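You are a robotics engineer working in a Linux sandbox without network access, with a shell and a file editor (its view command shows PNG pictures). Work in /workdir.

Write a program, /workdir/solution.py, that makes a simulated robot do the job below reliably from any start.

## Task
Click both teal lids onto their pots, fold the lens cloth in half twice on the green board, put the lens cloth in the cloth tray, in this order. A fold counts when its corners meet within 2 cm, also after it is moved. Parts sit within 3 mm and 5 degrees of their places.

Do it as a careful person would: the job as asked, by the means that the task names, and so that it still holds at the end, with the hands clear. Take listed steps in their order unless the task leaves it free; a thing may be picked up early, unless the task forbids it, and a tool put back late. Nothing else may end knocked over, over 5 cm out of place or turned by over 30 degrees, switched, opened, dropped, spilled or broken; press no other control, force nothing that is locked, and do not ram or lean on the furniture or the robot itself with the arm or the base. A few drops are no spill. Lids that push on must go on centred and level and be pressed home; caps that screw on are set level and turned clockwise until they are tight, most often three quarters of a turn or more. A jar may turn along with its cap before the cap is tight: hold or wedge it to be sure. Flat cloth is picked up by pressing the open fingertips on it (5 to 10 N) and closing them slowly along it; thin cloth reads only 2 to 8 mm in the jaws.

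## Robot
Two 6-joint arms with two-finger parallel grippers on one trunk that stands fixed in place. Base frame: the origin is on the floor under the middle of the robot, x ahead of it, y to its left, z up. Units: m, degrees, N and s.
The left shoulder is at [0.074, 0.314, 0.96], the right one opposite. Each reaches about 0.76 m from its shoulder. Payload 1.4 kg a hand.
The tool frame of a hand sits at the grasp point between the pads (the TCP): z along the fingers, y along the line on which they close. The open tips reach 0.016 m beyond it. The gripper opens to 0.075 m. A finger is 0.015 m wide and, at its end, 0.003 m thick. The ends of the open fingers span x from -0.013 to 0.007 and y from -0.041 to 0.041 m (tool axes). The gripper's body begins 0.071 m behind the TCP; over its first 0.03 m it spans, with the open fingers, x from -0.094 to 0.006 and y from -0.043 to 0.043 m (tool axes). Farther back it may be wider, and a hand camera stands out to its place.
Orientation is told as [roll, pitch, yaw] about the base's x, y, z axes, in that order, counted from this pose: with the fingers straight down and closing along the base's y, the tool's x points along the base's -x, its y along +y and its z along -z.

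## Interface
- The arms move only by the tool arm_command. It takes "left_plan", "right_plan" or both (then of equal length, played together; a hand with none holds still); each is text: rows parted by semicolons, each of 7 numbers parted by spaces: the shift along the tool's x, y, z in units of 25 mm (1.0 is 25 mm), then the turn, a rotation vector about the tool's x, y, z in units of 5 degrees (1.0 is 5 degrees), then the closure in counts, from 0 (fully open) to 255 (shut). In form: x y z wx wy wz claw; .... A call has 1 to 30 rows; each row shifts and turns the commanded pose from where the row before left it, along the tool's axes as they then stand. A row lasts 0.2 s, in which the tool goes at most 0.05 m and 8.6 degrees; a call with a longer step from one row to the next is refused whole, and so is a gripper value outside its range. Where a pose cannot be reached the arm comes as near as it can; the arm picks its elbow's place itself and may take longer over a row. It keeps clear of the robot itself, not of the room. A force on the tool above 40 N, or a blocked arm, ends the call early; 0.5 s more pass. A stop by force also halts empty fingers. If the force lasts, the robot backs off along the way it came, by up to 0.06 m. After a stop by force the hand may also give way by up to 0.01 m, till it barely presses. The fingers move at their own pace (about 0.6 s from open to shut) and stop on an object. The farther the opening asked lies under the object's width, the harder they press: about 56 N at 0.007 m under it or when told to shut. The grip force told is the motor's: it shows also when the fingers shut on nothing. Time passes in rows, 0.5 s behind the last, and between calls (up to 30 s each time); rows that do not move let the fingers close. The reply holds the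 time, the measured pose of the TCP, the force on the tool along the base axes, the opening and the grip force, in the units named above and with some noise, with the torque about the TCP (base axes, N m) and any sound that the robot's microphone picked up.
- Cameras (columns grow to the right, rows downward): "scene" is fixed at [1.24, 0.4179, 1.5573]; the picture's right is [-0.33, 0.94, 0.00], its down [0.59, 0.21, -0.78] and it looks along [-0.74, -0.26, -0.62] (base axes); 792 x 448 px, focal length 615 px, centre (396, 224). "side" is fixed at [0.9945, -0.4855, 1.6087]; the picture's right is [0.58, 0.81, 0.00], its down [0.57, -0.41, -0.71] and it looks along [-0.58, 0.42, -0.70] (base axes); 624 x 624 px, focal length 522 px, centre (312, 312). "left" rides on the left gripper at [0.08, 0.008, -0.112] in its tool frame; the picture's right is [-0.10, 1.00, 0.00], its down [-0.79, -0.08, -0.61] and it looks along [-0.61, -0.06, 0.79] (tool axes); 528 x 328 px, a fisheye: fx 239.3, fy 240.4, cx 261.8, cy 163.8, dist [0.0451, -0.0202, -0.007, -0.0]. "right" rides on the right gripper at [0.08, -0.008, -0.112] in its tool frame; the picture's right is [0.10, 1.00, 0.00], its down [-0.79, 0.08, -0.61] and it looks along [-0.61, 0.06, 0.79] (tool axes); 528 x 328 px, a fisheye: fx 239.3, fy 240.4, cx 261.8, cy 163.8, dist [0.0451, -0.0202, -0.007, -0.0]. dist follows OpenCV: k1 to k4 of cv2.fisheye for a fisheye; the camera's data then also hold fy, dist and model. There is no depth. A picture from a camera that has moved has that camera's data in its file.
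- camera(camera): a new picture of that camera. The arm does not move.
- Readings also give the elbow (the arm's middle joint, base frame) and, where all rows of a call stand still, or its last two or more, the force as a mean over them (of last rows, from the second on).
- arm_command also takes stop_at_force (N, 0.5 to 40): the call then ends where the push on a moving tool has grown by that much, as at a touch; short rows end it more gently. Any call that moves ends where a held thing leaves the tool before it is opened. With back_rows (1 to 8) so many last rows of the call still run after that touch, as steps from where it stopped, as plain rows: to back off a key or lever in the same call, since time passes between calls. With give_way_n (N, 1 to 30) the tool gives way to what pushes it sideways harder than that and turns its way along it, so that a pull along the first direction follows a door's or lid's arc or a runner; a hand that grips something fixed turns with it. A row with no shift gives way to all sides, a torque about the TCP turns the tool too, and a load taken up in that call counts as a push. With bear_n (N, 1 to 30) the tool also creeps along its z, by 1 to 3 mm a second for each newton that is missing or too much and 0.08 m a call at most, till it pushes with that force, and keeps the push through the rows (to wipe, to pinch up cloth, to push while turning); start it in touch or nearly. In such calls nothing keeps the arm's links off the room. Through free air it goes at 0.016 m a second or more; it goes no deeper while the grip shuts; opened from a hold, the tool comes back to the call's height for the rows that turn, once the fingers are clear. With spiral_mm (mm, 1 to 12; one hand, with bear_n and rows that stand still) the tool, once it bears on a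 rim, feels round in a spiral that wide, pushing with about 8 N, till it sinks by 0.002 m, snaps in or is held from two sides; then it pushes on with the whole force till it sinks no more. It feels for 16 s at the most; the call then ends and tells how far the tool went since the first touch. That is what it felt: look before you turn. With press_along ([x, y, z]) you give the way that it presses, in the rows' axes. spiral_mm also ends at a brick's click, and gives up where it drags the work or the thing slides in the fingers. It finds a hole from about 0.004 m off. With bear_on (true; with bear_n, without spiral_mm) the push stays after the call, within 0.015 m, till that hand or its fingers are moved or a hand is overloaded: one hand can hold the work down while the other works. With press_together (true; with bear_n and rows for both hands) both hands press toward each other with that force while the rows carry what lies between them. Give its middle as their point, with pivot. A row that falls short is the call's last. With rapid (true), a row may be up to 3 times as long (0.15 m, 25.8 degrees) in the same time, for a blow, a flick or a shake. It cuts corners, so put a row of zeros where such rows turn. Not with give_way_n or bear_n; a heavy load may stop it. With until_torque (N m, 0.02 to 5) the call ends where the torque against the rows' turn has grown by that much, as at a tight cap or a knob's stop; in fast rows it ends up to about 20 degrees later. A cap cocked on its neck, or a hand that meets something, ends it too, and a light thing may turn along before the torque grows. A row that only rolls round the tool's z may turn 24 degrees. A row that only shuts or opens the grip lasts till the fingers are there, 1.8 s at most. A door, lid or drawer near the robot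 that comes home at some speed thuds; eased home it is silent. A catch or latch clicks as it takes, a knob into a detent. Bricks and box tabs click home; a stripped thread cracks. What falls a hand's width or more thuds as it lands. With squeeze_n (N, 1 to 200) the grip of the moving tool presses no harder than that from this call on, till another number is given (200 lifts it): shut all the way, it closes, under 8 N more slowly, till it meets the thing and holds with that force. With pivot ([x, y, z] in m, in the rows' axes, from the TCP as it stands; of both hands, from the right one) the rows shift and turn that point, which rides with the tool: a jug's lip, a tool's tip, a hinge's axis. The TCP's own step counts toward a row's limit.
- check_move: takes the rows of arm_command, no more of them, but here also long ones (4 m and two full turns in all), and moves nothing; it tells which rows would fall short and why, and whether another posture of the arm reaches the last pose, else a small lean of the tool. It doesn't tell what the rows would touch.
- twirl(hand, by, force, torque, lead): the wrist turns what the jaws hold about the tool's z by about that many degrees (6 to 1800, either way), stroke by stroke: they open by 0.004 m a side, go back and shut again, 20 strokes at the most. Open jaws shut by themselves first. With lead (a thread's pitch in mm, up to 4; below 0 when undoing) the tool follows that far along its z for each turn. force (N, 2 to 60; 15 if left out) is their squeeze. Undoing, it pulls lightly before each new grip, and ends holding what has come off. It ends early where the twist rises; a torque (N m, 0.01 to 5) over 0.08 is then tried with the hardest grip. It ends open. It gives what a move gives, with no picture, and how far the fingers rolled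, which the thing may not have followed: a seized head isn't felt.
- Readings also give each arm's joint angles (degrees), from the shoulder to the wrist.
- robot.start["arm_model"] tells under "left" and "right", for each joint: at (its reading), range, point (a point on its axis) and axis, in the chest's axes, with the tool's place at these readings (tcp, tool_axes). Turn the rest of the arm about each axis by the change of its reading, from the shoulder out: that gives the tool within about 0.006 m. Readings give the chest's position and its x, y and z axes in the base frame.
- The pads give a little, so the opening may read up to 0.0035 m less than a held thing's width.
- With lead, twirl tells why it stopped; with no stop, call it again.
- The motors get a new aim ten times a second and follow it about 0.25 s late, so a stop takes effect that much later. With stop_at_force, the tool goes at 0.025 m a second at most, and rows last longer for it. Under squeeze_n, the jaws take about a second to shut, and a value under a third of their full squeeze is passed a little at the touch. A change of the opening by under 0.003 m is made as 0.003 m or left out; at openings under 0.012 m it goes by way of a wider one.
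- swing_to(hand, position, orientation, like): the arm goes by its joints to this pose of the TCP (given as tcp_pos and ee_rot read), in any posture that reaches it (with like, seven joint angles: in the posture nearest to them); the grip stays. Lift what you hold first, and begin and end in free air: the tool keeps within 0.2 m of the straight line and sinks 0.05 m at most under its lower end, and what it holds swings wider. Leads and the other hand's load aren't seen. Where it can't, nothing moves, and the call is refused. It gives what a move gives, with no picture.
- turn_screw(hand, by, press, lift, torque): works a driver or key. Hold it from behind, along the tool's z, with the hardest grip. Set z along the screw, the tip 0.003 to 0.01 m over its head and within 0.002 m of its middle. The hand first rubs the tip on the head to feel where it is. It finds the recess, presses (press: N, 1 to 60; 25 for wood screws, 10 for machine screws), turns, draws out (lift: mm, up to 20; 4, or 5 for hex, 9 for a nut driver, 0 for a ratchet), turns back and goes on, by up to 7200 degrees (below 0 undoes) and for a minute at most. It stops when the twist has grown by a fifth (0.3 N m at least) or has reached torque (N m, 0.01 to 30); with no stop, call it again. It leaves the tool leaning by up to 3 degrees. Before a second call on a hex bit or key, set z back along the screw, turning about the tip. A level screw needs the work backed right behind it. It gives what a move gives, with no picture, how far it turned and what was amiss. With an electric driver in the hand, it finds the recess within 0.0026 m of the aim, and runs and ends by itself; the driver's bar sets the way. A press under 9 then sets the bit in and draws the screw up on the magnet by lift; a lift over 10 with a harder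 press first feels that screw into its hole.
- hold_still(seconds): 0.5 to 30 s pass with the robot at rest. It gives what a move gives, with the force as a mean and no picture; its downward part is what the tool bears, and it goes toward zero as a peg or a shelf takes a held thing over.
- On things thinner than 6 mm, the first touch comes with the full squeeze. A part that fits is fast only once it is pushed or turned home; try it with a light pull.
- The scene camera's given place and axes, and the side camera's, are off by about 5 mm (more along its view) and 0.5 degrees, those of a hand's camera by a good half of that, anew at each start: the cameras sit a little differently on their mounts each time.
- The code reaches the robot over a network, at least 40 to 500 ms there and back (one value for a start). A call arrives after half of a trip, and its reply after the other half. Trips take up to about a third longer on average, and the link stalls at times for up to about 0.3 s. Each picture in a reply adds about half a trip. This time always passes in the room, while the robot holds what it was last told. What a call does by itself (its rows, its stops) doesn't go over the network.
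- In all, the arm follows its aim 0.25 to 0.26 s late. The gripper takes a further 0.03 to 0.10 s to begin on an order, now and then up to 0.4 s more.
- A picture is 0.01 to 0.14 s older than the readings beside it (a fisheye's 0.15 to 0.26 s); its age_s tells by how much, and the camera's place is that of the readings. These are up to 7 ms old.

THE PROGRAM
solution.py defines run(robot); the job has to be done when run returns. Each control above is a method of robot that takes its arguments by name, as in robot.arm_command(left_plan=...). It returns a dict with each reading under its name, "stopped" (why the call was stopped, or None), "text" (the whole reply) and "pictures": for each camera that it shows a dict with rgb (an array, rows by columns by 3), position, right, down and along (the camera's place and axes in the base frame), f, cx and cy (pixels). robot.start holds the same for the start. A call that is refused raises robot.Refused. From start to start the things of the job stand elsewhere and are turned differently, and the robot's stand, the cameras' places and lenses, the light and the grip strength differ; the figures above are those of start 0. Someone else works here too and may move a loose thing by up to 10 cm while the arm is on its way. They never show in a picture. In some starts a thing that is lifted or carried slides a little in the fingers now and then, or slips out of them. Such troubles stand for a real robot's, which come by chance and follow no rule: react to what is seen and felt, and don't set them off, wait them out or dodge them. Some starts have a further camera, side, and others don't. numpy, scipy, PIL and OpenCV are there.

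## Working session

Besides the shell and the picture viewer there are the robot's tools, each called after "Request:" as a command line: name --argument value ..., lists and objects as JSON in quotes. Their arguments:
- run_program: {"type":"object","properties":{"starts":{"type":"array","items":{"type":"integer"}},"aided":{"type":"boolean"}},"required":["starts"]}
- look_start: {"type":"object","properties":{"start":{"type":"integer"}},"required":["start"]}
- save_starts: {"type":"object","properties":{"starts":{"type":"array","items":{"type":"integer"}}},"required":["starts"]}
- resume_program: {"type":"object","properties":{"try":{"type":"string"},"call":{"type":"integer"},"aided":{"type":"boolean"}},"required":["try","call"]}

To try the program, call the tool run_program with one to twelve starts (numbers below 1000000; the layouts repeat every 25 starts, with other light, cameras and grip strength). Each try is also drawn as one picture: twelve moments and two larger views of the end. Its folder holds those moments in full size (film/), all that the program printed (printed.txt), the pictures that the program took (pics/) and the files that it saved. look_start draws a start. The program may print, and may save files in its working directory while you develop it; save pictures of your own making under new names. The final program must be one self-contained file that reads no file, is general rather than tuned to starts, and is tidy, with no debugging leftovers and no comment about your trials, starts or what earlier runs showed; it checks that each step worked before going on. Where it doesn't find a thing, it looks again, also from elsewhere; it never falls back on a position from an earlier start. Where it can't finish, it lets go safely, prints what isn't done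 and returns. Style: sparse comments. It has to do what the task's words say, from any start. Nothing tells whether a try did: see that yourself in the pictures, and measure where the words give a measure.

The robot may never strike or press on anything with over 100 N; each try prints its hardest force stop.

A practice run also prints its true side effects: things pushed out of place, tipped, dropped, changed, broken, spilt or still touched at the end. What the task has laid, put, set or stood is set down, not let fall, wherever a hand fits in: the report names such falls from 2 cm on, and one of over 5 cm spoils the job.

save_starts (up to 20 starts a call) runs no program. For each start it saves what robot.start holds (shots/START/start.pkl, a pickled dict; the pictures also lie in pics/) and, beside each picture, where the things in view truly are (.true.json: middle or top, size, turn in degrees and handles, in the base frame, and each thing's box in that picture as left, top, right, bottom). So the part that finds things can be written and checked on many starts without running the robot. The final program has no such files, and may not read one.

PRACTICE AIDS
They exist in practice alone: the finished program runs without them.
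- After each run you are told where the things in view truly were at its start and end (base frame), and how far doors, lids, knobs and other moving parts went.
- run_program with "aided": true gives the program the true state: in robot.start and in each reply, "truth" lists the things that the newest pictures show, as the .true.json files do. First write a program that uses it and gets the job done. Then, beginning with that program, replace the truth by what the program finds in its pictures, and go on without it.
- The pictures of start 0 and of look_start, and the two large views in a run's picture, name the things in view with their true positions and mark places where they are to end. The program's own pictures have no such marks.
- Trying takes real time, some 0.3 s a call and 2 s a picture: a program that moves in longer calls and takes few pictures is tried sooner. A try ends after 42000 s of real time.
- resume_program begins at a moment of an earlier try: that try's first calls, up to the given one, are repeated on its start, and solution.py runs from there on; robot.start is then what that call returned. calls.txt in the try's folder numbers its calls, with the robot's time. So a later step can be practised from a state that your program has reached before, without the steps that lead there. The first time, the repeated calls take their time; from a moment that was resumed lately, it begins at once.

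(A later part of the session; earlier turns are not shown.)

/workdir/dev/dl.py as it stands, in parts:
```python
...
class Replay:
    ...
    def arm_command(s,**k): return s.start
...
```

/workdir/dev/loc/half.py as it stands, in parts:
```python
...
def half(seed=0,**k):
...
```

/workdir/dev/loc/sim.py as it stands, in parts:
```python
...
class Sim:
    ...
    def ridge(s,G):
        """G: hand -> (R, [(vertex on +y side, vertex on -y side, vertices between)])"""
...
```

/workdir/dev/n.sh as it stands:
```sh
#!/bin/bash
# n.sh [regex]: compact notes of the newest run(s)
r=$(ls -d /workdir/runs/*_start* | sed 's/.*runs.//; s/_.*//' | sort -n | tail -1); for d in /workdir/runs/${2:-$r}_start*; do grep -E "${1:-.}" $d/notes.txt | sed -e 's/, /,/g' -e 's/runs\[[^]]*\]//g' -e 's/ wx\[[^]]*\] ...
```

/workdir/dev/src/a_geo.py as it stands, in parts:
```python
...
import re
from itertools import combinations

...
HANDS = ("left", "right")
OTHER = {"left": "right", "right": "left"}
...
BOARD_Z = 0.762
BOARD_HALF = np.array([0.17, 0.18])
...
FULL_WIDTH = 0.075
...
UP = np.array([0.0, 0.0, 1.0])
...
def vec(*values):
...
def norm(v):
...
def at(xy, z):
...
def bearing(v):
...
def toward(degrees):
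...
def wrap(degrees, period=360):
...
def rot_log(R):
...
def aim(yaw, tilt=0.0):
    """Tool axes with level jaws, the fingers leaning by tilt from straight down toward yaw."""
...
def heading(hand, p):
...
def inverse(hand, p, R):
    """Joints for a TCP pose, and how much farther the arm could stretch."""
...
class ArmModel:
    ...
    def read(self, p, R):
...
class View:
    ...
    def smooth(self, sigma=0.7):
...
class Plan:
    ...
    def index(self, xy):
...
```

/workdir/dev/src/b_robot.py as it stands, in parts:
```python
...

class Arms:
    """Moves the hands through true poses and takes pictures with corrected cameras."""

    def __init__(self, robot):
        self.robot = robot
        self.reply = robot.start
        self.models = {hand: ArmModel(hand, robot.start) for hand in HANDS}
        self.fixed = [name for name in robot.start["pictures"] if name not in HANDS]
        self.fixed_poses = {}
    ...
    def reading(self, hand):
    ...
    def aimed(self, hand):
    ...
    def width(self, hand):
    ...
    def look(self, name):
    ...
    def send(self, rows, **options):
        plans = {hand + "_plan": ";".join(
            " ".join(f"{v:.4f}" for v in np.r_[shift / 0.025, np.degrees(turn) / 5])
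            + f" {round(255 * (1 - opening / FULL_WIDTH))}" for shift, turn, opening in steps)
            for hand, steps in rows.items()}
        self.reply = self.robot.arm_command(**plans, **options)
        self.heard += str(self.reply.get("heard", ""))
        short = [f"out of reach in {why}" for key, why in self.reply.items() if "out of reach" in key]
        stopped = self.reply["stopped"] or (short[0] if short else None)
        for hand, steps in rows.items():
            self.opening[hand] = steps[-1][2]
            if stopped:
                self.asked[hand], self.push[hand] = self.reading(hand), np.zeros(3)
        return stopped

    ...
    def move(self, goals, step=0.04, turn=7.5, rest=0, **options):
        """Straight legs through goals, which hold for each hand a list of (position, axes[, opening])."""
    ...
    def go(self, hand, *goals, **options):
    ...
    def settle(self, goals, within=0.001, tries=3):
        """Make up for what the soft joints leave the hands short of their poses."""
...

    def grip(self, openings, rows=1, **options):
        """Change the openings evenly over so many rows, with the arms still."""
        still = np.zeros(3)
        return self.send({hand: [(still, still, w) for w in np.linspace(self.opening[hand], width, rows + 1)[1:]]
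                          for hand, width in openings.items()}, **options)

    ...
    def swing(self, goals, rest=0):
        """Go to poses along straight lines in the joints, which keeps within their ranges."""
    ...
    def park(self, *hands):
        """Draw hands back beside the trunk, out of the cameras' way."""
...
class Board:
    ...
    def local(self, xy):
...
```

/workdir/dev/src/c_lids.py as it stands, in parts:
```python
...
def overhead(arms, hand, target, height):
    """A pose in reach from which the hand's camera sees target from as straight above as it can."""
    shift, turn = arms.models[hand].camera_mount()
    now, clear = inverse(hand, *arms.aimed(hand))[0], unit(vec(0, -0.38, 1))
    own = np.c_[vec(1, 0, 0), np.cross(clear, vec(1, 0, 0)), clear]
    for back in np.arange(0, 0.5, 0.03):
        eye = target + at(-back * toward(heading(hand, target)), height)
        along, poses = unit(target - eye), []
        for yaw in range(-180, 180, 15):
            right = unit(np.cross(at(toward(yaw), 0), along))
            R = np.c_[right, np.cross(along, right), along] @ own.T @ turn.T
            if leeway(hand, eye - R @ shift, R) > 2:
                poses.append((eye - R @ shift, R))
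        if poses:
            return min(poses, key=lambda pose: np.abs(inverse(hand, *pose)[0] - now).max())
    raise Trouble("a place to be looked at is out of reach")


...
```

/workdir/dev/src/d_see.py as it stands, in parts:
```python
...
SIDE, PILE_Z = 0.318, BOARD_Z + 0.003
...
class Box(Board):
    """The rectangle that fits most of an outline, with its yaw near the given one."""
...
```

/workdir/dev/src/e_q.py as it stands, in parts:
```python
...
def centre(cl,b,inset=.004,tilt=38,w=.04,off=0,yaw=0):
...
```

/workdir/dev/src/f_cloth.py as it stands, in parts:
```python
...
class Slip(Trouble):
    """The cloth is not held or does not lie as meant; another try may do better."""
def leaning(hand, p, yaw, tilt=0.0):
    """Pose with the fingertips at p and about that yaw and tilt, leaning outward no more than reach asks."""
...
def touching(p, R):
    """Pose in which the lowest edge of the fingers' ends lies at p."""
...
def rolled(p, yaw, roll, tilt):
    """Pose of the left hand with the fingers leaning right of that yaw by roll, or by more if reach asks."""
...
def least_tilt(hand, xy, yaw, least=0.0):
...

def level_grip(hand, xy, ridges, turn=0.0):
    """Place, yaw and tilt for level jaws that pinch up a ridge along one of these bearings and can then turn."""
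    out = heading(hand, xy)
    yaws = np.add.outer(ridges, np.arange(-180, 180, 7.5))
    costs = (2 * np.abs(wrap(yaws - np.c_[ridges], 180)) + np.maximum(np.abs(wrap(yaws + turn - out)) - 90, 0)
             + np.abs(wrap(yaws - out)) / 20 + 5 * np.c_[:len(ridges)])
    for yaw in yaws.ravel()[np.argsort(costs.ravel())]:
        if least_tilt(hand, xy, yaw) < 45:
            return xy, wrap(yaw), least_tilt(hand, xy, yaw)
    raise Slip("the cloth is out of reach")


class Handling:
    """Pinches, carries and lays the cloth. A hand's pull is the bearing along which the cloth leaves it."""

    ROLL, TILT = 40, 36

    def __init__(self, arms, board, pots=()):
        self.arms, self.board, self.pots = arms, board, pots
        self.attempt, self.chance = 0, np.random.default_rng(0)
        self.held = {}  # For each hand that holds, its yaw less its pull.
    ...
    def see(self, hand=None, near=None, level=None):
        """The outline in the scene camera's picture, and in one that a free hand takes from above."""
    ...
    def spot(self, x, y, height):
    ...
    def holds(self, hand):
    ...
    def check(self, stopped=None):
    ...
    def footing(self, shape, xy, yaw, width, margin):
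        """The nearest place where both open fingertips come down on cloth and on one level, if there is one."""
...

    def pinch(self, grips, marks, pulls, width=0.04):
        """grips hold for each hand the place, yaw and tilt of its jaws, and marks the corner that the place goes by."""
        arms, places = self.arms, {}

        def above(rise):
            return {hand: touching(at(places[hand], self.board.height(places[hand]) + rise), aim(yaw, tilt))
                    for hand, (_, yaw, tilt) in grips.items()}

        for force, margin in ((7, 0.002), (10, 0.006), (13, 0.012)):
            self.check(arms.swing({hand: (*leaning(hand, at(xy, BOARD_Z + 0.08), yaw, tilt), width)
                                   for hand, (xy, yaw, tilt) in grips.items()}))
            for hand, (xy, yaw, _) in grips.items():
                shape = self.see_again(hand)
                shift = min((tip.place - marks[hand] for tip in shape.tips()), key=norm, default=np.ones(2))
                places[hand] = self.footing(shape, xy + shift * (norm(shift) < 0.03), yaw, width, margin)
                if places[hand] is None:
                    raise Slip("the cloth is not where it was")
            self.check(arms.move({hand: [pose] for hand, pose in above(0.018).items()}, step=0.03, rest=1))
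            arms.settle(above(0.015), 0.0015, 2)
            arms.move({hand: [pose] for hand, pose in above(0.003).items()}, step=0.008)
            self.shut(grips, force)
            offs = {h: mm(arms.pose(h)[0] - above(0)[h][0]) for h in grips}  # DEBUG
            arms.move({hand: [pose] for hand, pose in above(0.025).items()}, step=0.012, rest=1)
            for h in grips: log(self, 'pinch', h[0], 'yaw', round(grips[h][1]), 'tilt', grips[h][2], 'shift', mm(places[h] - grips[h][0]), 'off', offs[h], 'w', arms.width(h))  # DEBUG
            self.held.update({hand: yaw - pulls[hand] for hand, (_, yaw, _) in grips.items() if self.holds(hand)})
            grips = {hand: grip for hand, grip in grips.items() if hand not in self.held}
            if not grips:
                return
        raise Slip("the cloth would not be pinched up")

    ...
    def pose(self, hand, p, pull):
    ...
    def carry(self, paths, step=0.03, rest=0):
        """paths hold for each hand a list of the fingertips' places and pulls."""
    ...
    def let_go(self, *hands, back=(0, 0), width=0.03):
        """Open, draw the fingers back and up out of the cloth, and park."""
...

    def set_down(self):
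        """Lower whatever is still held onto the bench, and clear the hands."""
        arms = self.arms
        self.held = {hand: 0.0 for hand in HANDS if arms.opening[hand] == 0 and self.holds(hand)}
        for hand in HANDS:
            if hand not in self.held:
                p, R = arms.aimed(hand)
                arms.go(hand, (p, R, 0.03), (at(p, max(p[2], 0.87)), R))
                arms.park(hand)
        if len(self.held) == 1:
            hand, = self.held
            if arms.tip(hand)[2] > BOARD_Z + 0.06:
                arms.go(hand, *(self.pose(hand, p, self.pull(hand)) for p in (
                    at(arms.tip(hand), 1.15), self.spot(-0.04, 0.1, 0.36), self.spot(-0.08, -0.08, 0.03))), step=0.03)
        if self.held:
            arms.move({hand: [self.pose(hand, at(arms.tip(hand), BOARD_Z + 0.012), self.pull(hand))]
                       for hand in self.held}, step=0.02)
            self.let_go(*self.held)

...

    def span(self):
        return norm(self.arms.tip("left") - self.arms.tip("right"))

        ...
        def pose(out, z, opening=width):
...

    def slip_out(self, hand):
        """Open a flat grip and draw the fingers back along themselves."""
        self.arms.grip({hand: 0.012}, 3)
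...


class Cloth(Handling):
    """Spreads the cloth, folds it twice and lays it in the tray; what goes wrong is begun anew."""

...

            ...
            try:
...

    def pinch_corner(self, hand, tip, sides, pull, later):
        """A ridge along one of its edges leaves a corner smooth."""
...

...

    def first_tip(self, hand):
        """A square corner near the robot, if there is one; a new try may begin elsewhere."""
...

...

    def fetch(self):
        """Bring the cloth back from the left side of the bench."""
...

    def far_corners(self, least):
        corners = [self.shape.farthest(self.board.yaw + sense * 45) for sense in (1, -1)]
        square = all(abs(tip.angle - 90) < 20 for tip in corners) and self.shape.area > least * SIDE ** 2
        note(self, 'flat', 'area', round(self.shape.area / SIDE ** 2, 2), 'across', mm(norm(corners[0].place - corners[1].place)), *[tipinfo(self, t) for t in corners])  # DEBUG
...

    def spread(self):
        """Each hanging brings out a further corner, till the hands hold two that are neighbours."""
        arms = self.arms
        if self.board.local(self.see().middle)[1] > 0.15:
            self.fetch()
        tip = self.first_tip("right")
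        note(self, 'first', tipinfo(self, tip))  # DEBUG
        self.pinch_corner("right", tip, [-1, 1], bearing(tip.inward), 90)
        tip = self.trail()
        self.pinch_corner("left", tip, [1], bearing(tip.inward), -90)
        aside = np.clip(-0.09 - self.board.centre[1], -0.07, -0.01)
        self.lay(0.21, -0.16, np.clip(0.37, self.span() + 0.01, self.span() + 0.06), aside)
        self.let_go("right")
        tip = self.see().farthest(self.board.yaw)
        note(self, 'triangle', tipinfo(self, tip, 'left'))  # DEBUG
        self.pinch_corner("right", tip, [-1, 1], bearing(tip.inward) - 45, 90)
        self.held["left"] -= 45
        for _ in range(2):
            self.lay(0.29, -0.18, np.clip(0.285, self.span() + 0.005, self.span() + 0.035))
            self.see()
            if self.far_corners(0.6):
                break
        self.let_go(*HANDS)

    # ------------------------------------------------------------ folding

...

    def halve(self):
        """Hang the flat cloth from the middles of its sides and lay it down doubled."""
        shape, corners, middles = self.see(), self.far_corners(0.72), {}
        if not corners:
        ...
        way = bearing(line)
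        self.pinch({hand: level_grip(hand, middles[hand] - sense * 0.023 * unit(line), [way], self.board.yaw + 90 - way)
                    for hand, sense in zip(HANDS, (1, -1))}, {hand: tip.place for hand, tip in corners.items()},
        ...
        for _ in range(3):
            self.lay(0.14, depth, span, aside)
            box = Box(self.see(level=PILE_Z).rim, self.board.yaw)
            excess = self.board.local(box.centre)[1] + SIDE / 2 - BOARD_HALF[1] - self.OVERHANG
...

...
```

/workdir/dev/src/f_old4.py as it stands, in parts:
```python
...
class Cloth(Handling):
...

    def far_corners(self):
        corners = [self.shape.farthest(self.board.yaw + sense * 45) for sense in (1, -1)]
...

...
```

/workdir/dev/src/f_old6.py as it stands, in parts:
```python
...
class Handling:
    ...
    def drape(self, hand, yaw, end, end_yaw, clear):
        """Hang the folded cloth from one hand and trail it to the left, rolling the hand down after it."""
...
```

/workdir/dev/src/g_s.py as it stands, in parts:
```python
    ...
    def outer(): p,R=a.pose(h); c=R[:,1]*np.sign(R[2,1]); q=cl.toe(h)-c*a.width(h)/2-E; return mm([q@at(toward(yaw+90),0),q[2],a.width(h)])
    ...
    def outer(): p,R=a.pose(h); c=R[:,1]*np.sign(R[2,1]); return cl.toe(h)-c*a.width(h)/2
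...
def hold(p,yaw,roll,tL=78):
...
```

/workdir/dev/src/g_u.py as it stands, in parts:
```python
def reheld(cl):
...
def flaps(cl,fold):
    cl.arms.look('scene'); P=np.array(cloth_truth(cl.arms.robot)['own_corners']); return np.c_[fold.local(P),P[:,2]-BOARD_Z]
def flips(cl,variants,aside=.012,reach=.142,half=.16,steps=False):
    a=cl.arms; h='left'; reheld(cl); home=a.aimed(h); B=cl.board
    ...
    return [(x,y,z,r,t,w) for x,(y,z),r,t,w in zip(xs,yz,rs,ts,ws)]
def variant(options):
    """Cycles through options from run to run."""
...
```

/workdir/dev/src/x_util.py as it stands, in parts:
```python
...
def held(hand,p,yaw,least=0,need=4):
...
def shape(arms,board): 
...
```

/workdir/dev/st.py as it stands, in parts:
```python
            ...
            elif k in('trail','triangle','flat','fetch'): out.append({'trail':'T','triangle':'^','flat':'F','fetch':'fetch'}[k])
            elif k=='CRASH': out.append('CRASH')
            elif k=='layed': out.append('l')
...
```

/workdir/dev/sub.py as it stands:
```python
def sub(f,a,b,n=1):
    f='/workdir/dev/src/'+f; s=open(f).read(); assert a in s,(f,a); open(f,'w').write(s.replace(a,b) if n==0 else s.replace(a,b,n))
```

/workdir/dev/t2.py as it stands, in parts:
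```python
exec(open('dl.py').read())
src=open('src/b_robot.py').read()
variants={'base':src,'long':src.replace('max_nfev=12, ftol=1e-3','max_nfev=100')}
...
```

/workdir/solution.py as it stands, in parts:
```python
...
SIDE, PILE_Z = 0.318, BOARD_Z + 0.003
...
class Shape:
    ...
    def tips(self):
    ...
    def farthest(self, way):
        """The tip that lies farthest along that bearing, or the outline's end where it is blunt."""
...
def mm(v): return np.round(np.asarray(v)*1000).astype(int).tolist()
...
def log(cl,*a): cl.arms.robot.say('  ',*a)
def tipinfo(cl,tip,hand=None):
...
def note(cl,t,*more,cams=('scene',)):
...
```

```bash
cd /workdir/dev; cp src/f_cloth.py src/f_old9.py; python3 - <<'E'
from sub import sub
F='f_cloth.py'
sub('b_robot.py','''    def grip(self, openings''','''    def shift(self, shifts):
        """Shift the hands' aims by one row, however far the hands lag behind them."""
        stopped = self.send({hand: [(self.asked[hand][1].T @ shift, np.zeros(3), self.opening[hand])]
                             for hand, shift in shifts.items()})
        self.asked.update({hand: self.reading(hand) for hand in shifts})
        return stopped

    def fits(self, hand, pose):
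        """Whether the arm can end in this pose, clear of the trunk and the other arm."""
        (p, R), (P, Q) = self.asked[hand], self.models[hand].read(*pose)
        row = (R.T @ (P - p), rot_log(R.T @ Q), self.opening[hand])
        return not any("would meet" in str(why) for why in self.robot.check_move(**plans({hand: [row]})).values())

    def grip(self, openings''')
sub('b_robot.py','''        plans = {hand + "_plan": ";".join(
            " ".join(f"{v:.4f}" for v in np.r_[shift / 0.025, np.degrees(turn) / 5])
            + f" {round(255 * (1 - opening / FULL_WIDTH))}" for shift, turn, opening in steps)
            for hand, steps in rows.items()}
        self.reply = self.robot.arm_command(**plans, **options)''','''        self.reply = self.robot.arm_command(**plans(rows), **options)''')
sub('b_robot.py','''class Arms:''','''def plans(rows):
    """Each hand's rows of shift, turn and opening, written as the robot takes them."""
    return {hand + "_plan": ";".join(
        " ".join(f"{v:.4f}" for v in np.r_[shift / 0.025, np.degrees(turn) / 5])
        + f" {round(255 * (1 - opening / FULL_WIDTH))}" for shift, turn, opening in steps)
        for hand, steps in rows.items()}


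class Arms:''')
s=open('src/f_cloth.py').read()
def cut(a,b,new):
    global s
    i=s.index(a); j=s.index(b,i); s=s[:i]+new+s[j:]
cut('def level_grip(','class Handling','')
s=s.replace('''    def pinch(self, grips''','''    def level_grip(self, hand, xy, ridges, turn=0.0):
        """Place, yaw and tilt for level jaws that pinch up a ridge along one of these bearings and can then turn."""
        out = heading(hand, xy)
        yaws = np.add.outer(ridges, np.arange(-180, 180, 7.5))
        costs = (2 * np.abs(wrap(yaws - np.c_[ridges], 180)) + np.maximum(np.abs(wrap(yaws + turn - out)) - 90, 0)
                 + np.abs(wrap(yaws - out)) / 20 + 5 * np.c_[:len(ridges)])
        grips = ((xy, wrap(yaw), least_tilt(hand, xy, yaw)) for yaw in yaws.ravel()[np.argsort(costs.ravel())])
        for grip in islice((grip for grip in grips if grip[2] < 45), 12):
            if self.arms.fits(hand, touching(at(xy, BOARD_Z), aim(*grip[1:]))):
                return grip
        return None

    def pinch(self, grips''')
s=s.replace('''        for force, margin in ((7, 0.002), (10, 0.006), (13, 0.012)):
''','''        for force, margin, nudge, thickest in ((7, 0.002, 0, 0.005), (9, 0.005, 0.005, 0.005), (11, 0.009, -0.005, 0.02),
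                                               (13, 0.013, 0, 0.02)):
''')
s=s.replace("places[hand] = self.footing(shape, xy + shift * (norm(shift) < 0.03), yaw, width, margin)","place = xy + shift * (norm(shift) < 0.03) + nudge * toward(yaw + 90)\n                places[hand] = self.footing(shape, place, yaw, width, margin)")
s=s.replace('''            self.held.update({hand: yaw - pulls[hand] for hand, (_, yaw, _) in grips.items() if self.holds(hand)})
            grips = {hand: grip for hand, grip in grips.items() if hand not in self.held}
            if not grips:
                return
''','''            # A thick bunch holds worse than a plain ridge.
            self.held.update({hand: yaw - pulls[hand] for hand, (_, yaw, _) in grips.items()
                              if 0.0009 < arms.width(hand) < thickest})
            grips = {hand: grip for hand, grip in grips.items() if hand not in self.held}
            if not grips:
                return
            arms.grip({hand: width for hand in grips}, 2)
''')
s=s.replace('''        arms, places = self.arms, {}
''','''        arms, places = self.arms, {}
        if not all(grips.values()):
            raise Slip("the cloth is out of reach")
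''')
cut('    def set_down(self)','    def span(self)','''    def drape(self, hand, turn=0.0):
        """Hang the cloth from one hand and draw it out to the right over the board."""
        arms, depth, length = self.arms, -0.06, 0.43
        first = np.clip(0.14 - 0.5 * self.board.centre[1], 0.14, 0.23)
        last = first - length - 0.05 if hand == "right" else -0.12
        here, yaw = arms.tip(hand), self.pull(hand) + self.held[hand]
        start = self.spot(depth, first, length + 0.06)
        arms.go(hand, *(leaning(hand, at(here + (start - here) * t, max(z, here[2])), yaw)
                        for t, z in ((0, 0.88), (0.15, 1.05), (0.4, start[2]))), step=0.03)
        yaw = np.clip(wrap(self.board.yaw + 90 + self.held[hand] + turn), -45, 70 if hand == "right" else 20)
        arms.swing({hand: leaning(hand, start, yaw)}, rest=3)
        path = [self.spot(depth, first + y * (last - first), 0.02 + z * length)
                for y, z in ((0, 1), (0.15, 0.88), (0.4, 0.7), (0.6, 0.48), (0.8, 0.25), (1, 0))]
        return arms.go(hand, *(leaning(hand, p, yaw) for p in path), step=0.03, rest=1)

    def set_down(self):
        """Lay whatever is still held on the board, and clear the hands."""
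        arms = self.arms
        self.held = {hand: self.held.get(hand, 0.0) for hand in HANDS if arms.opening[hand] == 0 and self.holds(hand)}
        for hand in HANDS:
            if hand not in self.held:
                p, R = arms.aimed(hand)
                arms.go(hand, (p, R, 0.03), (at(p, max(p[2], 0.87)), R))
                arms.park(hand)
        if len(self.held) == 1:
            self.drape(*self.held)
        if self.held:
            arms.move({hand: [self.pose(hand, at(arms.tip(hand), BOARD_Z + 0.015), self.pull(hand))]
                       for hand in self.held}, step=0.02)
            self.let_go(*self.held)

    def carry_both(self, path, span, **options):
        """path holds the places midway between the hands, and the bearings from the right one to the left."""
        self.carry({hand: [(p + sense * at(toward(line), 0) * span / 2, line + 90 + 90 * sense) for p, line in path]
                    for hand, sense in zip(HANDS, (1, -1))}, **options)

    def lift(self, length, span, depth, aside):
        left, right = self.arms.tip("left"), self.arms.tip("right")
        middle, way, yaw = (left + right) / 2, bearing(left - right), self.board.yaw + 90
        self.carry_both([(middle + 0.25 * length * UP, way), (middle + 0.75 * length * UP, way + 0.3 * wrap(yaw - way)),
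                         (self.spot(depth, aside, length + 0.04), yaw)], span)

    def stretch(self):
        """Draw the hands apart till the taut cloth holds them back; that opens folds that its weight does not."""
        arms, first, asked = self.arms, self.span(), 0.0
        apart, spans = at(toward(self.board.yaw + 90), 0) / 2, [mm(first)]
        while first + asked - self.span() < 0.02 and self.span() < 0.385:
            self.check(arms.shift({"left": 0.016 * apart, "right": -0.016 * apart}))
            asked += 0.016
            spans.append(mm(self.span()))  # DEBUG
        back = first + asked - self.span() - 0.004
        log(self, 'stretch', spans)  # DEBUG
        span = self.span()
        self.check(arms.shift({"left": -back * apart, "right": back * apart}))
        return span

    def lay(self, length, end, span, aside):
        """Trail the hanging cloth over the board toward the robot, till the hands are at that depth."""
        height, yaw = length + 0.03, self.board.yaw + 90
        far = min(end + 1.3 * height, 0.17)
        self.carry_both([(self.spot(far, aside, height), yaw)], span, rest=3)
        note(self, 'hung', 'span', mm(span), mm(self.span()))  # DEBUG
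        self.carry_both([(self.spot(far + (end - far) * t, aside, height + (0.01 - height) * t), yaw)
                         for t in (0.25, 0.5, 0.75, 1)], span, rest=1)

''')
cut('    def slip_out(','class Cloth','\n')
cut('    def pinch_corner(','    def first_tip','''    def corner_grip(self, hand, tip):
        """A ridge along one of its edges leaves a corner smooth."""
        sense, pull = 1 if hand == "left" else -1, self.pull_at(hand, tip)
        return self.level_grip(hand, tip.place + 0.033 * tip.inward, bearing(tip.inward) + vec(45, -45) * sense,
                               self.board.yaw - 90 * sense - pull)

    def pull_at(self, hand, tip):
        return bearing(self.arms.tip(OTHER[hand])[:2] - tip.place if self.held else tip.inward)

    def pinch_corner(self, hand, tip, grip=None):
        pull, other = self.pull_at(hand, tip), OTHER[hand]
        self.pinch({hand: grip or self.corner_grip(hand, tip)}, {hand: tip.place}, {hand: pull})
        if other in self.held:
            self.held[other] += self.pull(other) - (pull + 180)

    def trail(self):
        """Draw the cloth out from the right hand, and take the corner that trails with the left."""
        arms = self.arms
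        for turn, least in ((0, 62), (-45, 40), (-90, 40)):
            self.check(self.drape("right", turn))
            tip = self.see("left", self.board.place((-0.06, 0.04))).farthest(self.board.yaw + 90)
            note(self, 'trail', tipinfo(self, tip, 'right'))  # DEBUG
            place = tip.place + 0.033 * tip.inward
            if tip.angle > least and norm(place - arms.tip("right")[:2]) > 0.22 and self.board.local(place)[0] > -0.145:
                grip = self.corner_grip("left", tip)
                if grip:
                    return self.pinch_corner("left", tip, grip)
            arms.park("left")
        raise Slip("no corner came out")

    def next_corner(self, hand):
        """Take a corner that hung low, and so lies far, while the other hand keeps its hold."""
        sense, other = 1 if hand == "left" else -1, self.arms.tip(OTHER[hand])[:2]
        way = toward(self.board.yaw + 25 * sense)
        for tip in sorted(self.shape.tips(), key=lambda tip: abs(tip.angle - 90) / 1000 - tip.place @ way):
            gap = tip.place + 0.033 * tip.inward - other
            if norm(gap) > 0.19 and sense * gap[1] > 0.02 and self.board.local(tip.place)[0] > -0.12:
                grip = self.corner_grip(hand, tip)
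                if grip:
                    note(self, 'triangle', hand, tipinfo(self, tip, OTHER[hand]))  # DEBUG
                    return self.pinch_corner(hand, tip, grip)
        raise Slip("no further corner is in reach")

''')
cut('    def fetch(self)','    def far_corners','')
cut('    def spread(self)','    # ------------------------------------------------------------ folding','''    def spread(self):
        """Each hanging brings out a further corner, till the hands hold two that are neighbours."""
        if self.board.local(self.see().middle)[1] > 0.15:
            self.pinch_corner("left", self.first_tip("left"))
            self.set_down()
        tip = self.first_tip("right")
        note(self, 'first', tipinfo(self, tip))  # DEBUG
        self.pinch_corner("right", tip)
        self.trail()
        aside = np.clip(-0.09 - self.board.centre[1], -0.07, -0.01)
        for hand in ("right", "left") * 3:
            self.lift(0.28, self.span(), 0, aside)
            span = self.stretch()
            self.lay(*((0.21, -0.16, span, aside) if span > 0.33 else (0.29, -0.175, span, 0)))
            self.let_go(hand)
            self.see(hand, self.board.place((0.02, 0)))
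            if self.far_corners():
                return self.let_go(OTHER[hand])
            self.next_corner(hand)
        raise Slip("the cloth did not spread flat")

''')
s=s.replace("    def far_corners(self, least):","    def far_corners(self):").replace("self.shape.area > least * SIDE","self.shape.area > 0.68 * SIDE")
s=s.replace("shape, corners, middles = self.see(), self.far_corners(0.72), {}","shape, corners, middles = self.see(\"right\"), self.far_corners(), {}\n        self.arms.park(\"right\")")
s=s.replace("self.pinch({hand: level_grip(","self.pinch({hand: self.level_grip(")
s=s.replace("            self.lay(0.14, depth, span, aside)\n","            self.lift(0.14, span, depth + 0.11, aside)\n            self.lay(0.14, depth, span, aside)\n")
open('src/f_cloth.py','w').write(s)
sub('a_geo.py','import combinations','import combinations, islice')
sub('st.py'.replace('st.py','../st.py'),"            elif k=='CRASH'","            elif k=='stretch': out.append('s'+str(eval(r)[-1]))\n            elif k=='CRASH'")
E
./x 'ld=Lids(arms,board); ld.run(); cl.pots=ld.pressed; arms.robot.say("lids",arms.robot.lids()); LIMIT=arms.robot.t+250; guarded(cl.run)'; cp /workdir/solution.py /tmp/batch.py; ./x 'reheld(cl); LIMIT=0; guarded(cl.run)' g_u.py; grep -h lids /workdir/runs/131_start{19,16,0}/notes.txt | cut -c1-20
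```

```text
built
built
[126] t164 lids [([4
[116] t148 lids [([4
[55] t73 lids [([553
```

Request:
resume_program --try "131_start19" --call 126 --aided true

```text
start 19: the program ran to its end; ended at 501 s after 233 calls; force stops 0; side effects: none; picture: runs/143_start19/film.png
truly, at the start (base frame, m): lens pad holder middle [0.496, 0.174, 0.774], turned -95.0 degrees; teal lid middle [0.415, 0.212, 0.756], turned -89.0 degrees; teal lid middle [0.392, 0.139, 0.756], turned -104.0 degrees; lens cloth middle [0.41, -0.452, 0.769], its own corners [[0.499, -0.392, 0.759], [0.487, -0.495, 0.751], [0.446, -0.485, 0.782], [0.296, -0.39, 0.751]], 29% lying open; green board top [0.461, -0.132, 0.762], turned -94.0 degrees; cloth tray top [0.413, 0.402, 0.754], turned -80.0 degrees; green board middle [0.461, -0.132, 0.756], turned -94.0 degrees; cloth tray middle [0.413, 0.402, 0.76], turned -80.0 degrees; memory chip middle [0.604, 0.544, 0.757], turned -90.0 degrees; microchip middle [0.604, 0.596, 0.757], turned -90.0 degrees; chip tray middle [0.62, 0.57, 0.753], turned -90.0 degrees
truly, at the end (base frame, m): lens pad holder middle [0.494, 0.175, 0.774], turned -95.0 degrees; teal lid middle [0.497, 0.215, 0.797], turned -87.0 degrees; teal lid middle [0.49, 0.135, 0.797], turned -98.0 degrees; lens cloth middle [0.416, 0.416, 0.758], its own corners [[0.5, 0.355, 0.756], [0.497, 0.361, 0.757], [0.482, 0.333, 0.755], [0.485, 0.336, 0.757]], 27% lying open; green board top [0.461, -0.132, 0.762], turned -94.0 degrees; cloth tray top [0.413, 0.402, 0.754], turned -80.0 degrees; cloth tray middle [0.413, 0.402, 0.76], turned -80.0 degrees; antistatic bag middle [0.33, -0.71, 0.761], turned -100.0 degrees; relay middle [0.599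, -0.446, 0.765], turned -82.0 degrees; green board middle [0.461, -0.132, 0.756], turned -94.0 degrees; terminal block middle [0.607, -0.488, 0.76], turned -82.0 degrees; memory chip middle [0.604, 0.544, 0.757], turned -90.0 degrees; antistatic bag middle [0.5, -0.685, 0.77], turned -78.0 degrees; capacitor middle [0.614, -0.529, 0.77], turned -82.0 degrees; relay middle [0.635, -0.441, 0.765], turned -82.0 degrees; open parts tray middle [0.625, -0.485, 0.767], turned -82.0 degrees
```

```bash
cd /workdir/dev; C=130 ./n.sh | sed 's/\[\[.*\]\] open/open/'
```

```text
[6] first tip[-146,-273] a92  c3:4 open 0.29 top 52
[17] pinch r yaw -100 tilt 0.0 shift [1,0] off [-2,2,4] w 0.0057
[28] pinch r yaw -100 tilt 0.0 shift [-1,3] off [2,0,4] w 0.0018
[35] trail tip[-112,96] a83  c1:54 dist371 open 0.39 top 59 r:w0.0017
[46] pinch l yaw -13 tilt 0.0 shift [0,-4] off [0,-3,6] w 0.002
[51] stretch [339,353,364,373,381]
[54] hung span 381 377 open 0.25 top 280 r:w0.0017 l:w0.002
[60] STOP out of reach in row 18 (row 18: the arm would meet the other arm; short by 0.004 m and 1.0 [0.0454]
[61] STOP out of reach in row 1 (row 1: the arm would meet the other arm; short by 0.019 m and 5.0 d [0.0454]
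[62] STOP out of reach in row 1 (row 1: the arm would meet the other arm; short by 0.018 m and 5.0 d [0.0454]
[63] STOP out of reach in row 1 (row 1: the arm would meet the other arm; short by 0.018 m and 5.0 d [0.0454]
[64] STOP out of reach in row 1 (row 1: the arm would meet the other arm; short by 0.018 m and 5.0 d [0.0454]
[66] flat area 0.54 across 218 tip[-61,154] a165  c1:87 tip[68,-21] a87  c2:2 open 0.49 t
[67] triangle right tip[68,-21] a87  c2:2 dist299 open 0.49 top 40 l:w0.002
[77] pinch r yaw 118 tilt 0.0 shift [-2,-1] off [0,1,3] w 0.0069
[90] pinch r yaw 118 tilt 0.0 shift [-9,3] off [2,2,4] w 0.002
[94] stretch [263,271,276,279]
[97] hung span 279 273 open 0.13 top 339 l:w0.002 r:w0.002
[103] STOP out of reach in row 23 (row 23: the arm would meet the other arm; short by 0.006 m and 1.0 [0.0449]
[104] STOP out of reach in row 1 (row 1: the arm would meet the other arm; short by 0.022 m and 5.0 d [0.0449]
[105] STOP out of reach in row 1 (row 1: the arm would meet the other arm; short by 0.023 m and 5.0 d [0.0449]
[106] STOP out of reach in row 1 (row 1: the arm would meet the other arm; short by 0.024 m and 5.0 d [0.0449]
[107] STOP out of reach in row 1 (row 1: the arm would meet the other arm; short by 0.023 m and 5.0 d [0.0449]
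[109] flat area 0.88 across 322 tip[54,178] a91  c0:6 tip[88,-142] a83  c3:3 open 0.8 
[111] STOP out of reach in row 3 (row 3: the arm would meet the other arm; short by 0.013 m and 0.0 d [0.0448]
[112] STOP out of reach in row 1 (row 1: the arm would meet the other arm; short by 0.029 m and 1.0 d [0.0448]
[113] STOP out of reach in row 1 (row 1: the arm would meet the other arm; short by 0.028 m and 1.0 d [0.0448]
[114] STOP out of reach in row 1 (row 1: the arm would meet the other arm; short by 0.03 m and 1.0 de [0.0448]
[115] STOP out of reach in row 1 (row 1: the arm would meet the other arm; short by 0.029 m and 1.0 d [0.0448]
[118] STOP out of reach in row 8 (row 8: the arm would meet the other arm; short by 0.032 m and 6.0 d [0.0448]
[119] STOP out of reach in row 1 (row 1: the arm would meet the other arm; short by 0.035 m and 7.0 d [0.0448]
[120] STOP out of reach in row 1 (row 1: the arm would meet the other arm; short by 0.035 m and 7.0 d [0.0448]
[121] STOP out of reach in row 1 (row 1: the arm would meet the other arm; short by 0.036 m and 7.0 d [0.0448]
[122] STOP out of reach in row 1 (row 1: the arm would meet the other arm; short by 0.034 m and 7.0 d [0.0448]
[124] flat area 0.89 across 323 tip[60,186] a75  c0:10 tip[92,-135] a90  c3:4 open 0.8
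[141] pinch l yaw -88 tilt 0.0 shift [-4,-12] off [0,-3,6] w 0.0018
[141] pinch r yaw -88 tilt 0.0 shift [3,-2] off [-1,0,3] w 0.002
[144] hung span 268 265 open 0.1 top 185 l:w0.0018 r:w0.002
[146] layed excess 6 box[175,318] at[-65,38] yaw-3 rag13 pairs [-2,-6,0] [0,-2,-1] span 308 open 0.47 top 25 l:w0.0018 r:w0.002
[149] hung span 268 265 open 0.1 top 186 l:w0.0018 r:w0.002
[151] layed excess -1 box[173,318] at[-64,31] yaw-2 rag13 pairs [-2,-5,0] [0,-1,-1] span 309 open 0.47 top 22 l:w0.0018 r:w0.002
[158] half box[161,318] at[-62,30] yaw-2 rag2 jut 10 pairs [-2,-5,0] [0,-1,-1] span 309 open 0.51 top 13
[172] faces z 4 [0,0,0] w 0.002
[178] drawn [-81,-41] 3 162 4 tip [-98,271] open 0.49 top 21 l:w0.002
[181] drawn [-94,23] 1 167 3 tip [-94,337] open 0.5 top 22 l:w0.002
[183] drawn [-94,35] 2 167 3 tip [-97,348] open 0.5 top 22 l:w0.002
[186] laid off [-1,2] reach 144 roll -25 GAP 108 relopen 0.26 top 21 l:w0.0018
[192] quarter box[155,157] at[-97,116] yaw3 rag3 jut 15 GAP 111 relopen 0.26 top 17
[199] quarter box[159,159] at[-96,115] yaw2 rag3 jut 14 GAP 111 relopen 0.26 top 17
[214] faces z 4 [0,-2,0] w 0.0022
[219] hang GAP 108 relopen 0.22 top 44 l:w0.0022
[222] hang GAP 38 relopen 0.23 top 49 l:w0.0022
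[224] hang GAP 31 relopen 0.25 top 26 l:w0.0022
[226] laid [-2,74] GAP 31 relopen 0.25 top 26 l:w0.0022
[232] tray box[165,167] at[-95,549] yaw4 rag7 in tray [-6,17] truly [1,7] GAP 32 relopen 0.27 top
```

```bash
cd /workdir/dev; ./n.sh 'GAP' | sed 's/box.*GAP/GAP/'; python3 t56.py 143_19:176-232;  W=.3 PX=300 python3 v.py crop 6 260 143_19:183-232
```

```text
[186] laid off [-1,2] reach 144 roll -25 GAP 108 rel[[26,-7],[-65,45],[19,-20],[20,-17]] open 0.26 top 21 l:w0.0018
[192] quarter GAP 111 rel[[26,-10],[-66,50],[19,-21],[21,-18]] open 0.26 top 17
[199] quarter GAP 111 rel[[26,-10],[-66,50],[19,-21],[21,-18]] open 0.26 top 17
[219] hang GAP 108 rel[[28,-8,-7],[-61,52,4],[15,-23,3],[18,-21,1]] open 0.22 top 44 l:w0.0022
[222] hang GAP 38 rel[[11,9,4],[11,14,2],[-12,-15,-7],[-10,-8,0]] open 0.23 top 49 l:w0.0022
[224] hang GAP 31 rel[[9,10,0],[4,15,1],[-8,-14,-1],[-5,-11,1]] open 0.25 top 26 l:w0.0022
[226] laid [-2,74] GAP 31 rel[[9,10],[4,15],[-8,-14],[-5,-11]] open 0.25 top 26 l:w0.0022
[232] tray GAP 32 rel[[8,9],[5,15],[-8,-14],[-5,-11]] open 0.27 top 12
143_19 178:[[75,2,-31],[77,4,-20]] 181:[[75,-4,-31],[77,-2,-19]] 183:[[74,-3,-32],[77,-1,-20]] 186:[[-9,61,-7],[82,9,-14]] 189:[[-11,77,-117],[80,17,-120]] 192:[[-35,-43,-166],[56,-102,-169]] 195:[[116,-404,-232],[207,-463,-235]] 196:[[116,-404,-232],[207,-463,-235]] 199:[[33,21,-160],[124,-39,-163]] 211:[[10,-60,-15],[101,-120,-18]] 212:[[10,-60,-15],[101,-120,-18]] 216:[[8,-62,-21],[100,-126,-25]] 219:[[7,-57,-39],[96,-117,-49]] 222:[[93,-121,-41],[93,-126,-39]] 224:[[111,-115,-34],[115,-120,-35]] 226:[[111,-116,-34],[115,-120,-35]] 229:[[139,-128,-116],[142,-134,-117]] 232:[[67,4,-174],[71,-1,-175]]
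```

View /workdir/dev/s1.png

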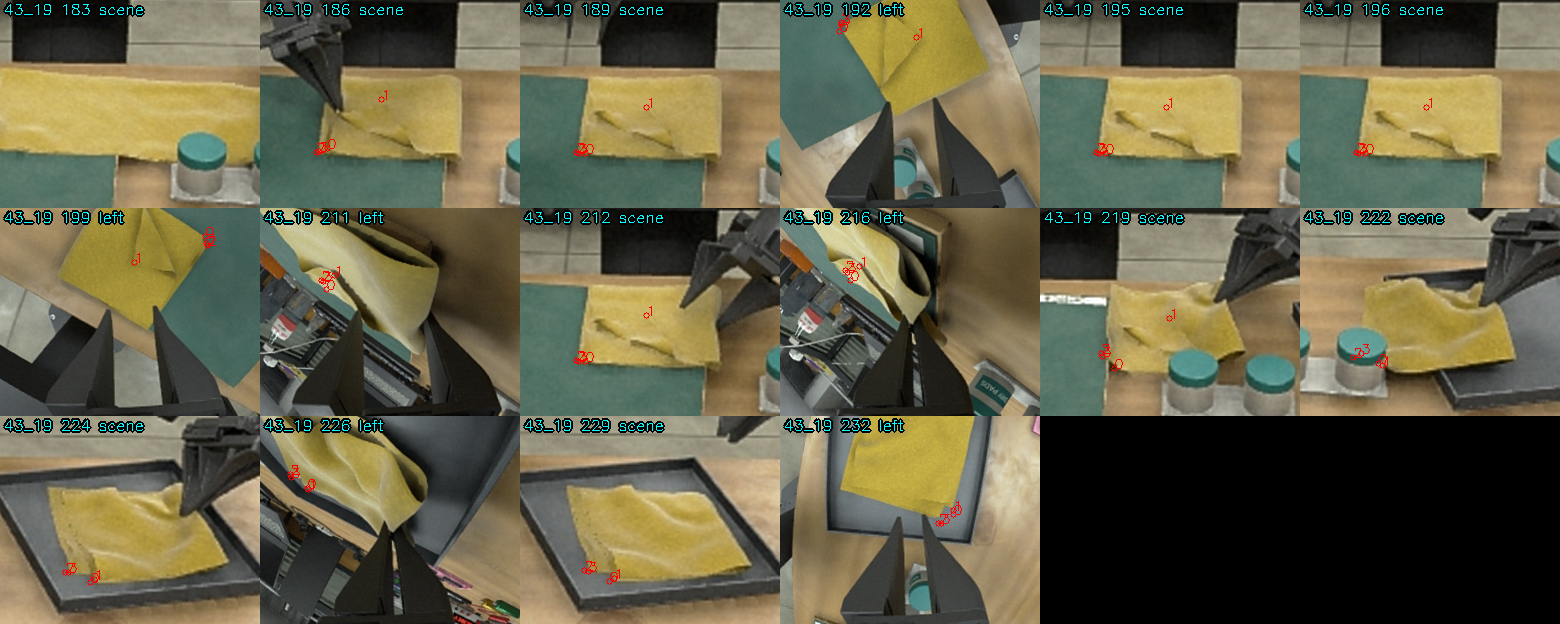

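```bash
cd /workdir/dev; python3 - <<'E'
from sub import sub
sub('c_lids.py','''        if poses:
            return min(poses, key=lambda pose: np.abs(inverse(hand, *pose)[0] - now).max())
''','''        for pose in sorted(poses, key=lambda pose: np.abs(inverse(hand, *pose)[0] - now).max())[:2]:
            if arms.fits(hand, pose):
                return pose
''')
sub('f_cloth.py','self.see(hand, self.board.place((0.02, 0)))','self.see(hand, self.board.place((0.02, 0.07 if hand == "left" else -0.07)))')
s=open('src/g_u.py').read(); i=s.index('def flips('); j=s.index('def variant')
s=s[:i]+'''PATHS=dict(round=((-.85,.4,40),(-.6,.72,30),(-.3,.92,15),(0,.98,0),(.35,.9,-10),(.6,.62,-15),(.84,.34,-20),(.99,.16,-25)),
 g=((-.85,.28,20),(-.6,.48,0),(-.3,.78,-5),(0,.96,-8),(.35,.88,-15),(.6,.65,-20),(.84,.36,-25),(.99,.16,-25)),
 low=((-.82,.26,20),(-.5,.42,-5),(-.15,.6,-15),(.15,.7,-20),(.42,.68,-25),(.66,.55,-25),(.86,.34,-25),(.99,.16,-25)),
 g0=((-.85,.28,20),(-.6,.48,0),(-.3,.78,0),(0,.96,0),(.35,.88,0),(.6,.65,0),(.84,.36,0),(.99,.16,0)),
 low0=((-.82,.26,20),(-.5,.42,0),(-.15,.6,0),(.15,.7,0),(.42,.68,0),(.66,.55,0),(.86,.34,0),(.99,.16,0)))
def flips(cl,names,reach=.144,half=.159):
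    a=cl.arms; h='left'; reheld(cl); home=a.aimed(h); B=cl.board
    for name in names:
        rim=cl.see(level=PILE_Z).rim; box=Box(rim[B.local(rim)[:,1]<BOARD_HALF[1]-.06],B.yaw); fold=Board(box.place((0,-box.half[1]))+half*toward(box.yaw+90),box.yaw)
        P=flaps(cl,fold); k=np.argsort(P[:,1]); k=np.r_[sorted(k[:2]),sorted(k[2:])]; out=[]; aside,r=fold.local(a.tip(h)); b0=mm(P[k[:2],:2])
        path=[rolled(at(fold.place((aside,-y*reach)),BOARD_Z+z*reach),fold.yaw,r,cl.TILT) for y,z,r in PATHS[name]]
        for seg in (path[:2],path[2:4],path[4:6],path[6:]):
            a.go(h,*seg,step=.02,rest=1)
            if seg[-1] is path[-1]: a.settle({h:path[-1]},.002,2)
            P=flaps(cl,fold); tip=np.r_[fold.local(a.tip(h)),a.tip(h)[2]-BOARD_Z]; out.append(mm(P[k[2:]]-tip))
        a.look(h); log(cl,name,str(('base',b0,mm(P[k[:2],:2]),'tip',mm(tip),out)).replace(' ',''))
        a.go(h,*[rolled(at(fold.place((aside,-y*reach)),BOARD_Z+z*reach),fold.yaw,r,cl.TILT) for y,z,r in ((.8,.45,0),(.4,.85,10),(0,.95,20),(-.4,.85,40),(-.8,.5,40))],home,step=.025,rest=1); a.settle({h:home},.002,1)
'''+s[j:]
open('src/g_u.py','w').write(s)
E
./x 'flips(cl,"g low g0 low0 round g low".split())' g_u.py
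```

```text
built
```

Request:
resume_program --try "143_start19" --call 309 --aided true

```text
start 19: the program ran to its end; ended at 543 s after 100 calls; force stops 0; side effects: optics cloth is still touched; picture: runs/144_start19/film.png
truly, at the start (base frame, m): lens pad holder middle [0.496, 0.174, 0.774], turned -95.0 degrees; teal lid middle [0.415, 0.212, 0.756], turned -89.0 degrees; teal lid middle [0.392, 0.139, 0.756], turned -104.0 degrees; lens cloth middle [0.41, -0.452, 0.769], its own corners [[0.499, -0.392, 0.759], [0.487, -0.495, 0.751], [0.446, -0.485, 0.782], [0.296, -0.39, 0.751]], 29% lying open; green board top [0.461, -0.132, 0.762], turned -94.0 degrees; cloth tray top [0.413, 0.402, 0.754], turned -80.0 degrees; green board middle [0.461, -0.132, 0.756], turned -94.0 degrees; cloth tray middle [0.413, 0.402, 0.76], turned -80.0 degrees; memory chip middle [0.604, 0.544, 0.757], turned -90.0 degrees; microchip middle [0.604, 0.596, 0.757], turned -90.0 degrees; chip tray middle [0.62, 0.57, 0.753], turned -90.0 degrees
truly, at the end (base frame, m): lens pad holder middle [0.494, 0.175, 0.774], turned -95.0 degrees; teal lid middle [0.497, 0.215, 0.797], turned -87.0 degrees; teal lid middle [0.49, 0.135, 0.797], turned -98.0 degrees; lens cloth middle [0.38, 0.071, 0.761], its own corners [[0.45, 0.228, 0.76], [0.438, 0.224, 0.753], [0.447, -0.089, 0.763], [0.448, -0.086, 0.764]], 50% lying open; green board top [0.461, -0.132, 0.762], turned -94.0 degrees; cloth tray top [0.413, 0.402, 0.754], turned -80.0 degrees; cloth tray middle [0.413, 0.402, 0.76], turned -80.0 degrees; green board middle [0.461, -0.132, 0.756], turned -94.0 degrees; memory chip middle [0.604, 0.544, 0.757], turned -90.0 degrees;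 antistatic bag middle [0.33, -0.71, 0.761], turned -100.0 degrees; relay middle [0.599, -0.446, 0.765], turned -82.0 degrees; chip tray middle [0.62, 0.57, 0.753], turned -90.0 degrees; terminal block middle [0.607, -0.488, 0.76], turned -82.0 degrees; memory chip middle [0.636, 0.57, 0.757], turned -90.0 degrees; microchip middle [0.604, 0.596, 0.757], turned -90.0 degrees; antistatic bag middle [0.5, -0.685, 0.77], turned -78.0 degrees
```

```bash
cd /workdir/dev; C=260 ./n.sh; W=.3 PX=330 python3 v.py crop 6 260 144_19:2-40
```

```text
[13] g ('base',[[76,-160],[77,-156]],[[76,-159],[76,-156]],'tip',[6,-141,24],[[[67,4,-1],[61,14,-8]],[[70,-11,-4],[62,11,-7]],[[64,-21,-19],[57,-14,-24]],[[70,-8,-14],[69,-1,-16]]])
[27] low ('base',[[75,-160],[76,-157]],[[75,-160],[76,-158]],'tip',[4,-143,23],[[[68,-4,0],[54,27,-3]],[[53,-37,-21],[46,-25,-28]],[[62,-23,-24],[56,-13,-30]],[[70,-8,-15],[68,-2,-16]]])
[42] g0 ('base',[[74,-160],[75,-157]],[[74,-160],[75,-157]],'tip',[6,-143,22],[[[61,20,-5],[53,30,-14]],[[64,14,-4],[18,50,-30]],[[70,-7,-4],[0,53,-28]],[[70,-8,-5],[-18,46,1]]])
[57] low0 ('base',[[75,-160],[76,-156]],[[75,-160],[76,-156]],'tip',[5,-142,21],[[[66,10,0],[41,40,-10]],[[70,-11,-4],[-10,45,-37]],[[71,-5,-5],[-17,41,-40]],[[70,-9,-5],[-13,48,3]]])
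[72] round ('base',[[75,-160],[75,-157]],[[75,-160],[75,-157]],'tip',[4,-143,24],[[[50,28,-19],[12,33,-51]],[[66,10,-5],[5,47,-38]],[[69,-17,-10],[-3,52,-30]],[[71,-9,-13],[-17,52,-12]]])
[85] g ('base',[[75,-160],[76,-157]],[[75,-160],[76,-157]],'tip',[3,-142,24],[[[64,14,-3],[37,41,-30]],[[69,-3,-9],[11,48,-37]],[[69,-18,-13],[-3,54,-27]],[[71,-8,-12],[-15,52,-7]]])
[98] low ('base',[[74,-160],[75,-157]],[[74,-160],[75,-157]],'tip',[4,-142,24],[[[67,-23,-5],[46,37,-8]],[[59,-34,-20],[-1,54,-27]],[[67,-19,-20],[-14,43,-42]],[[71,-10,-13],[-14,52,-13]]])
```

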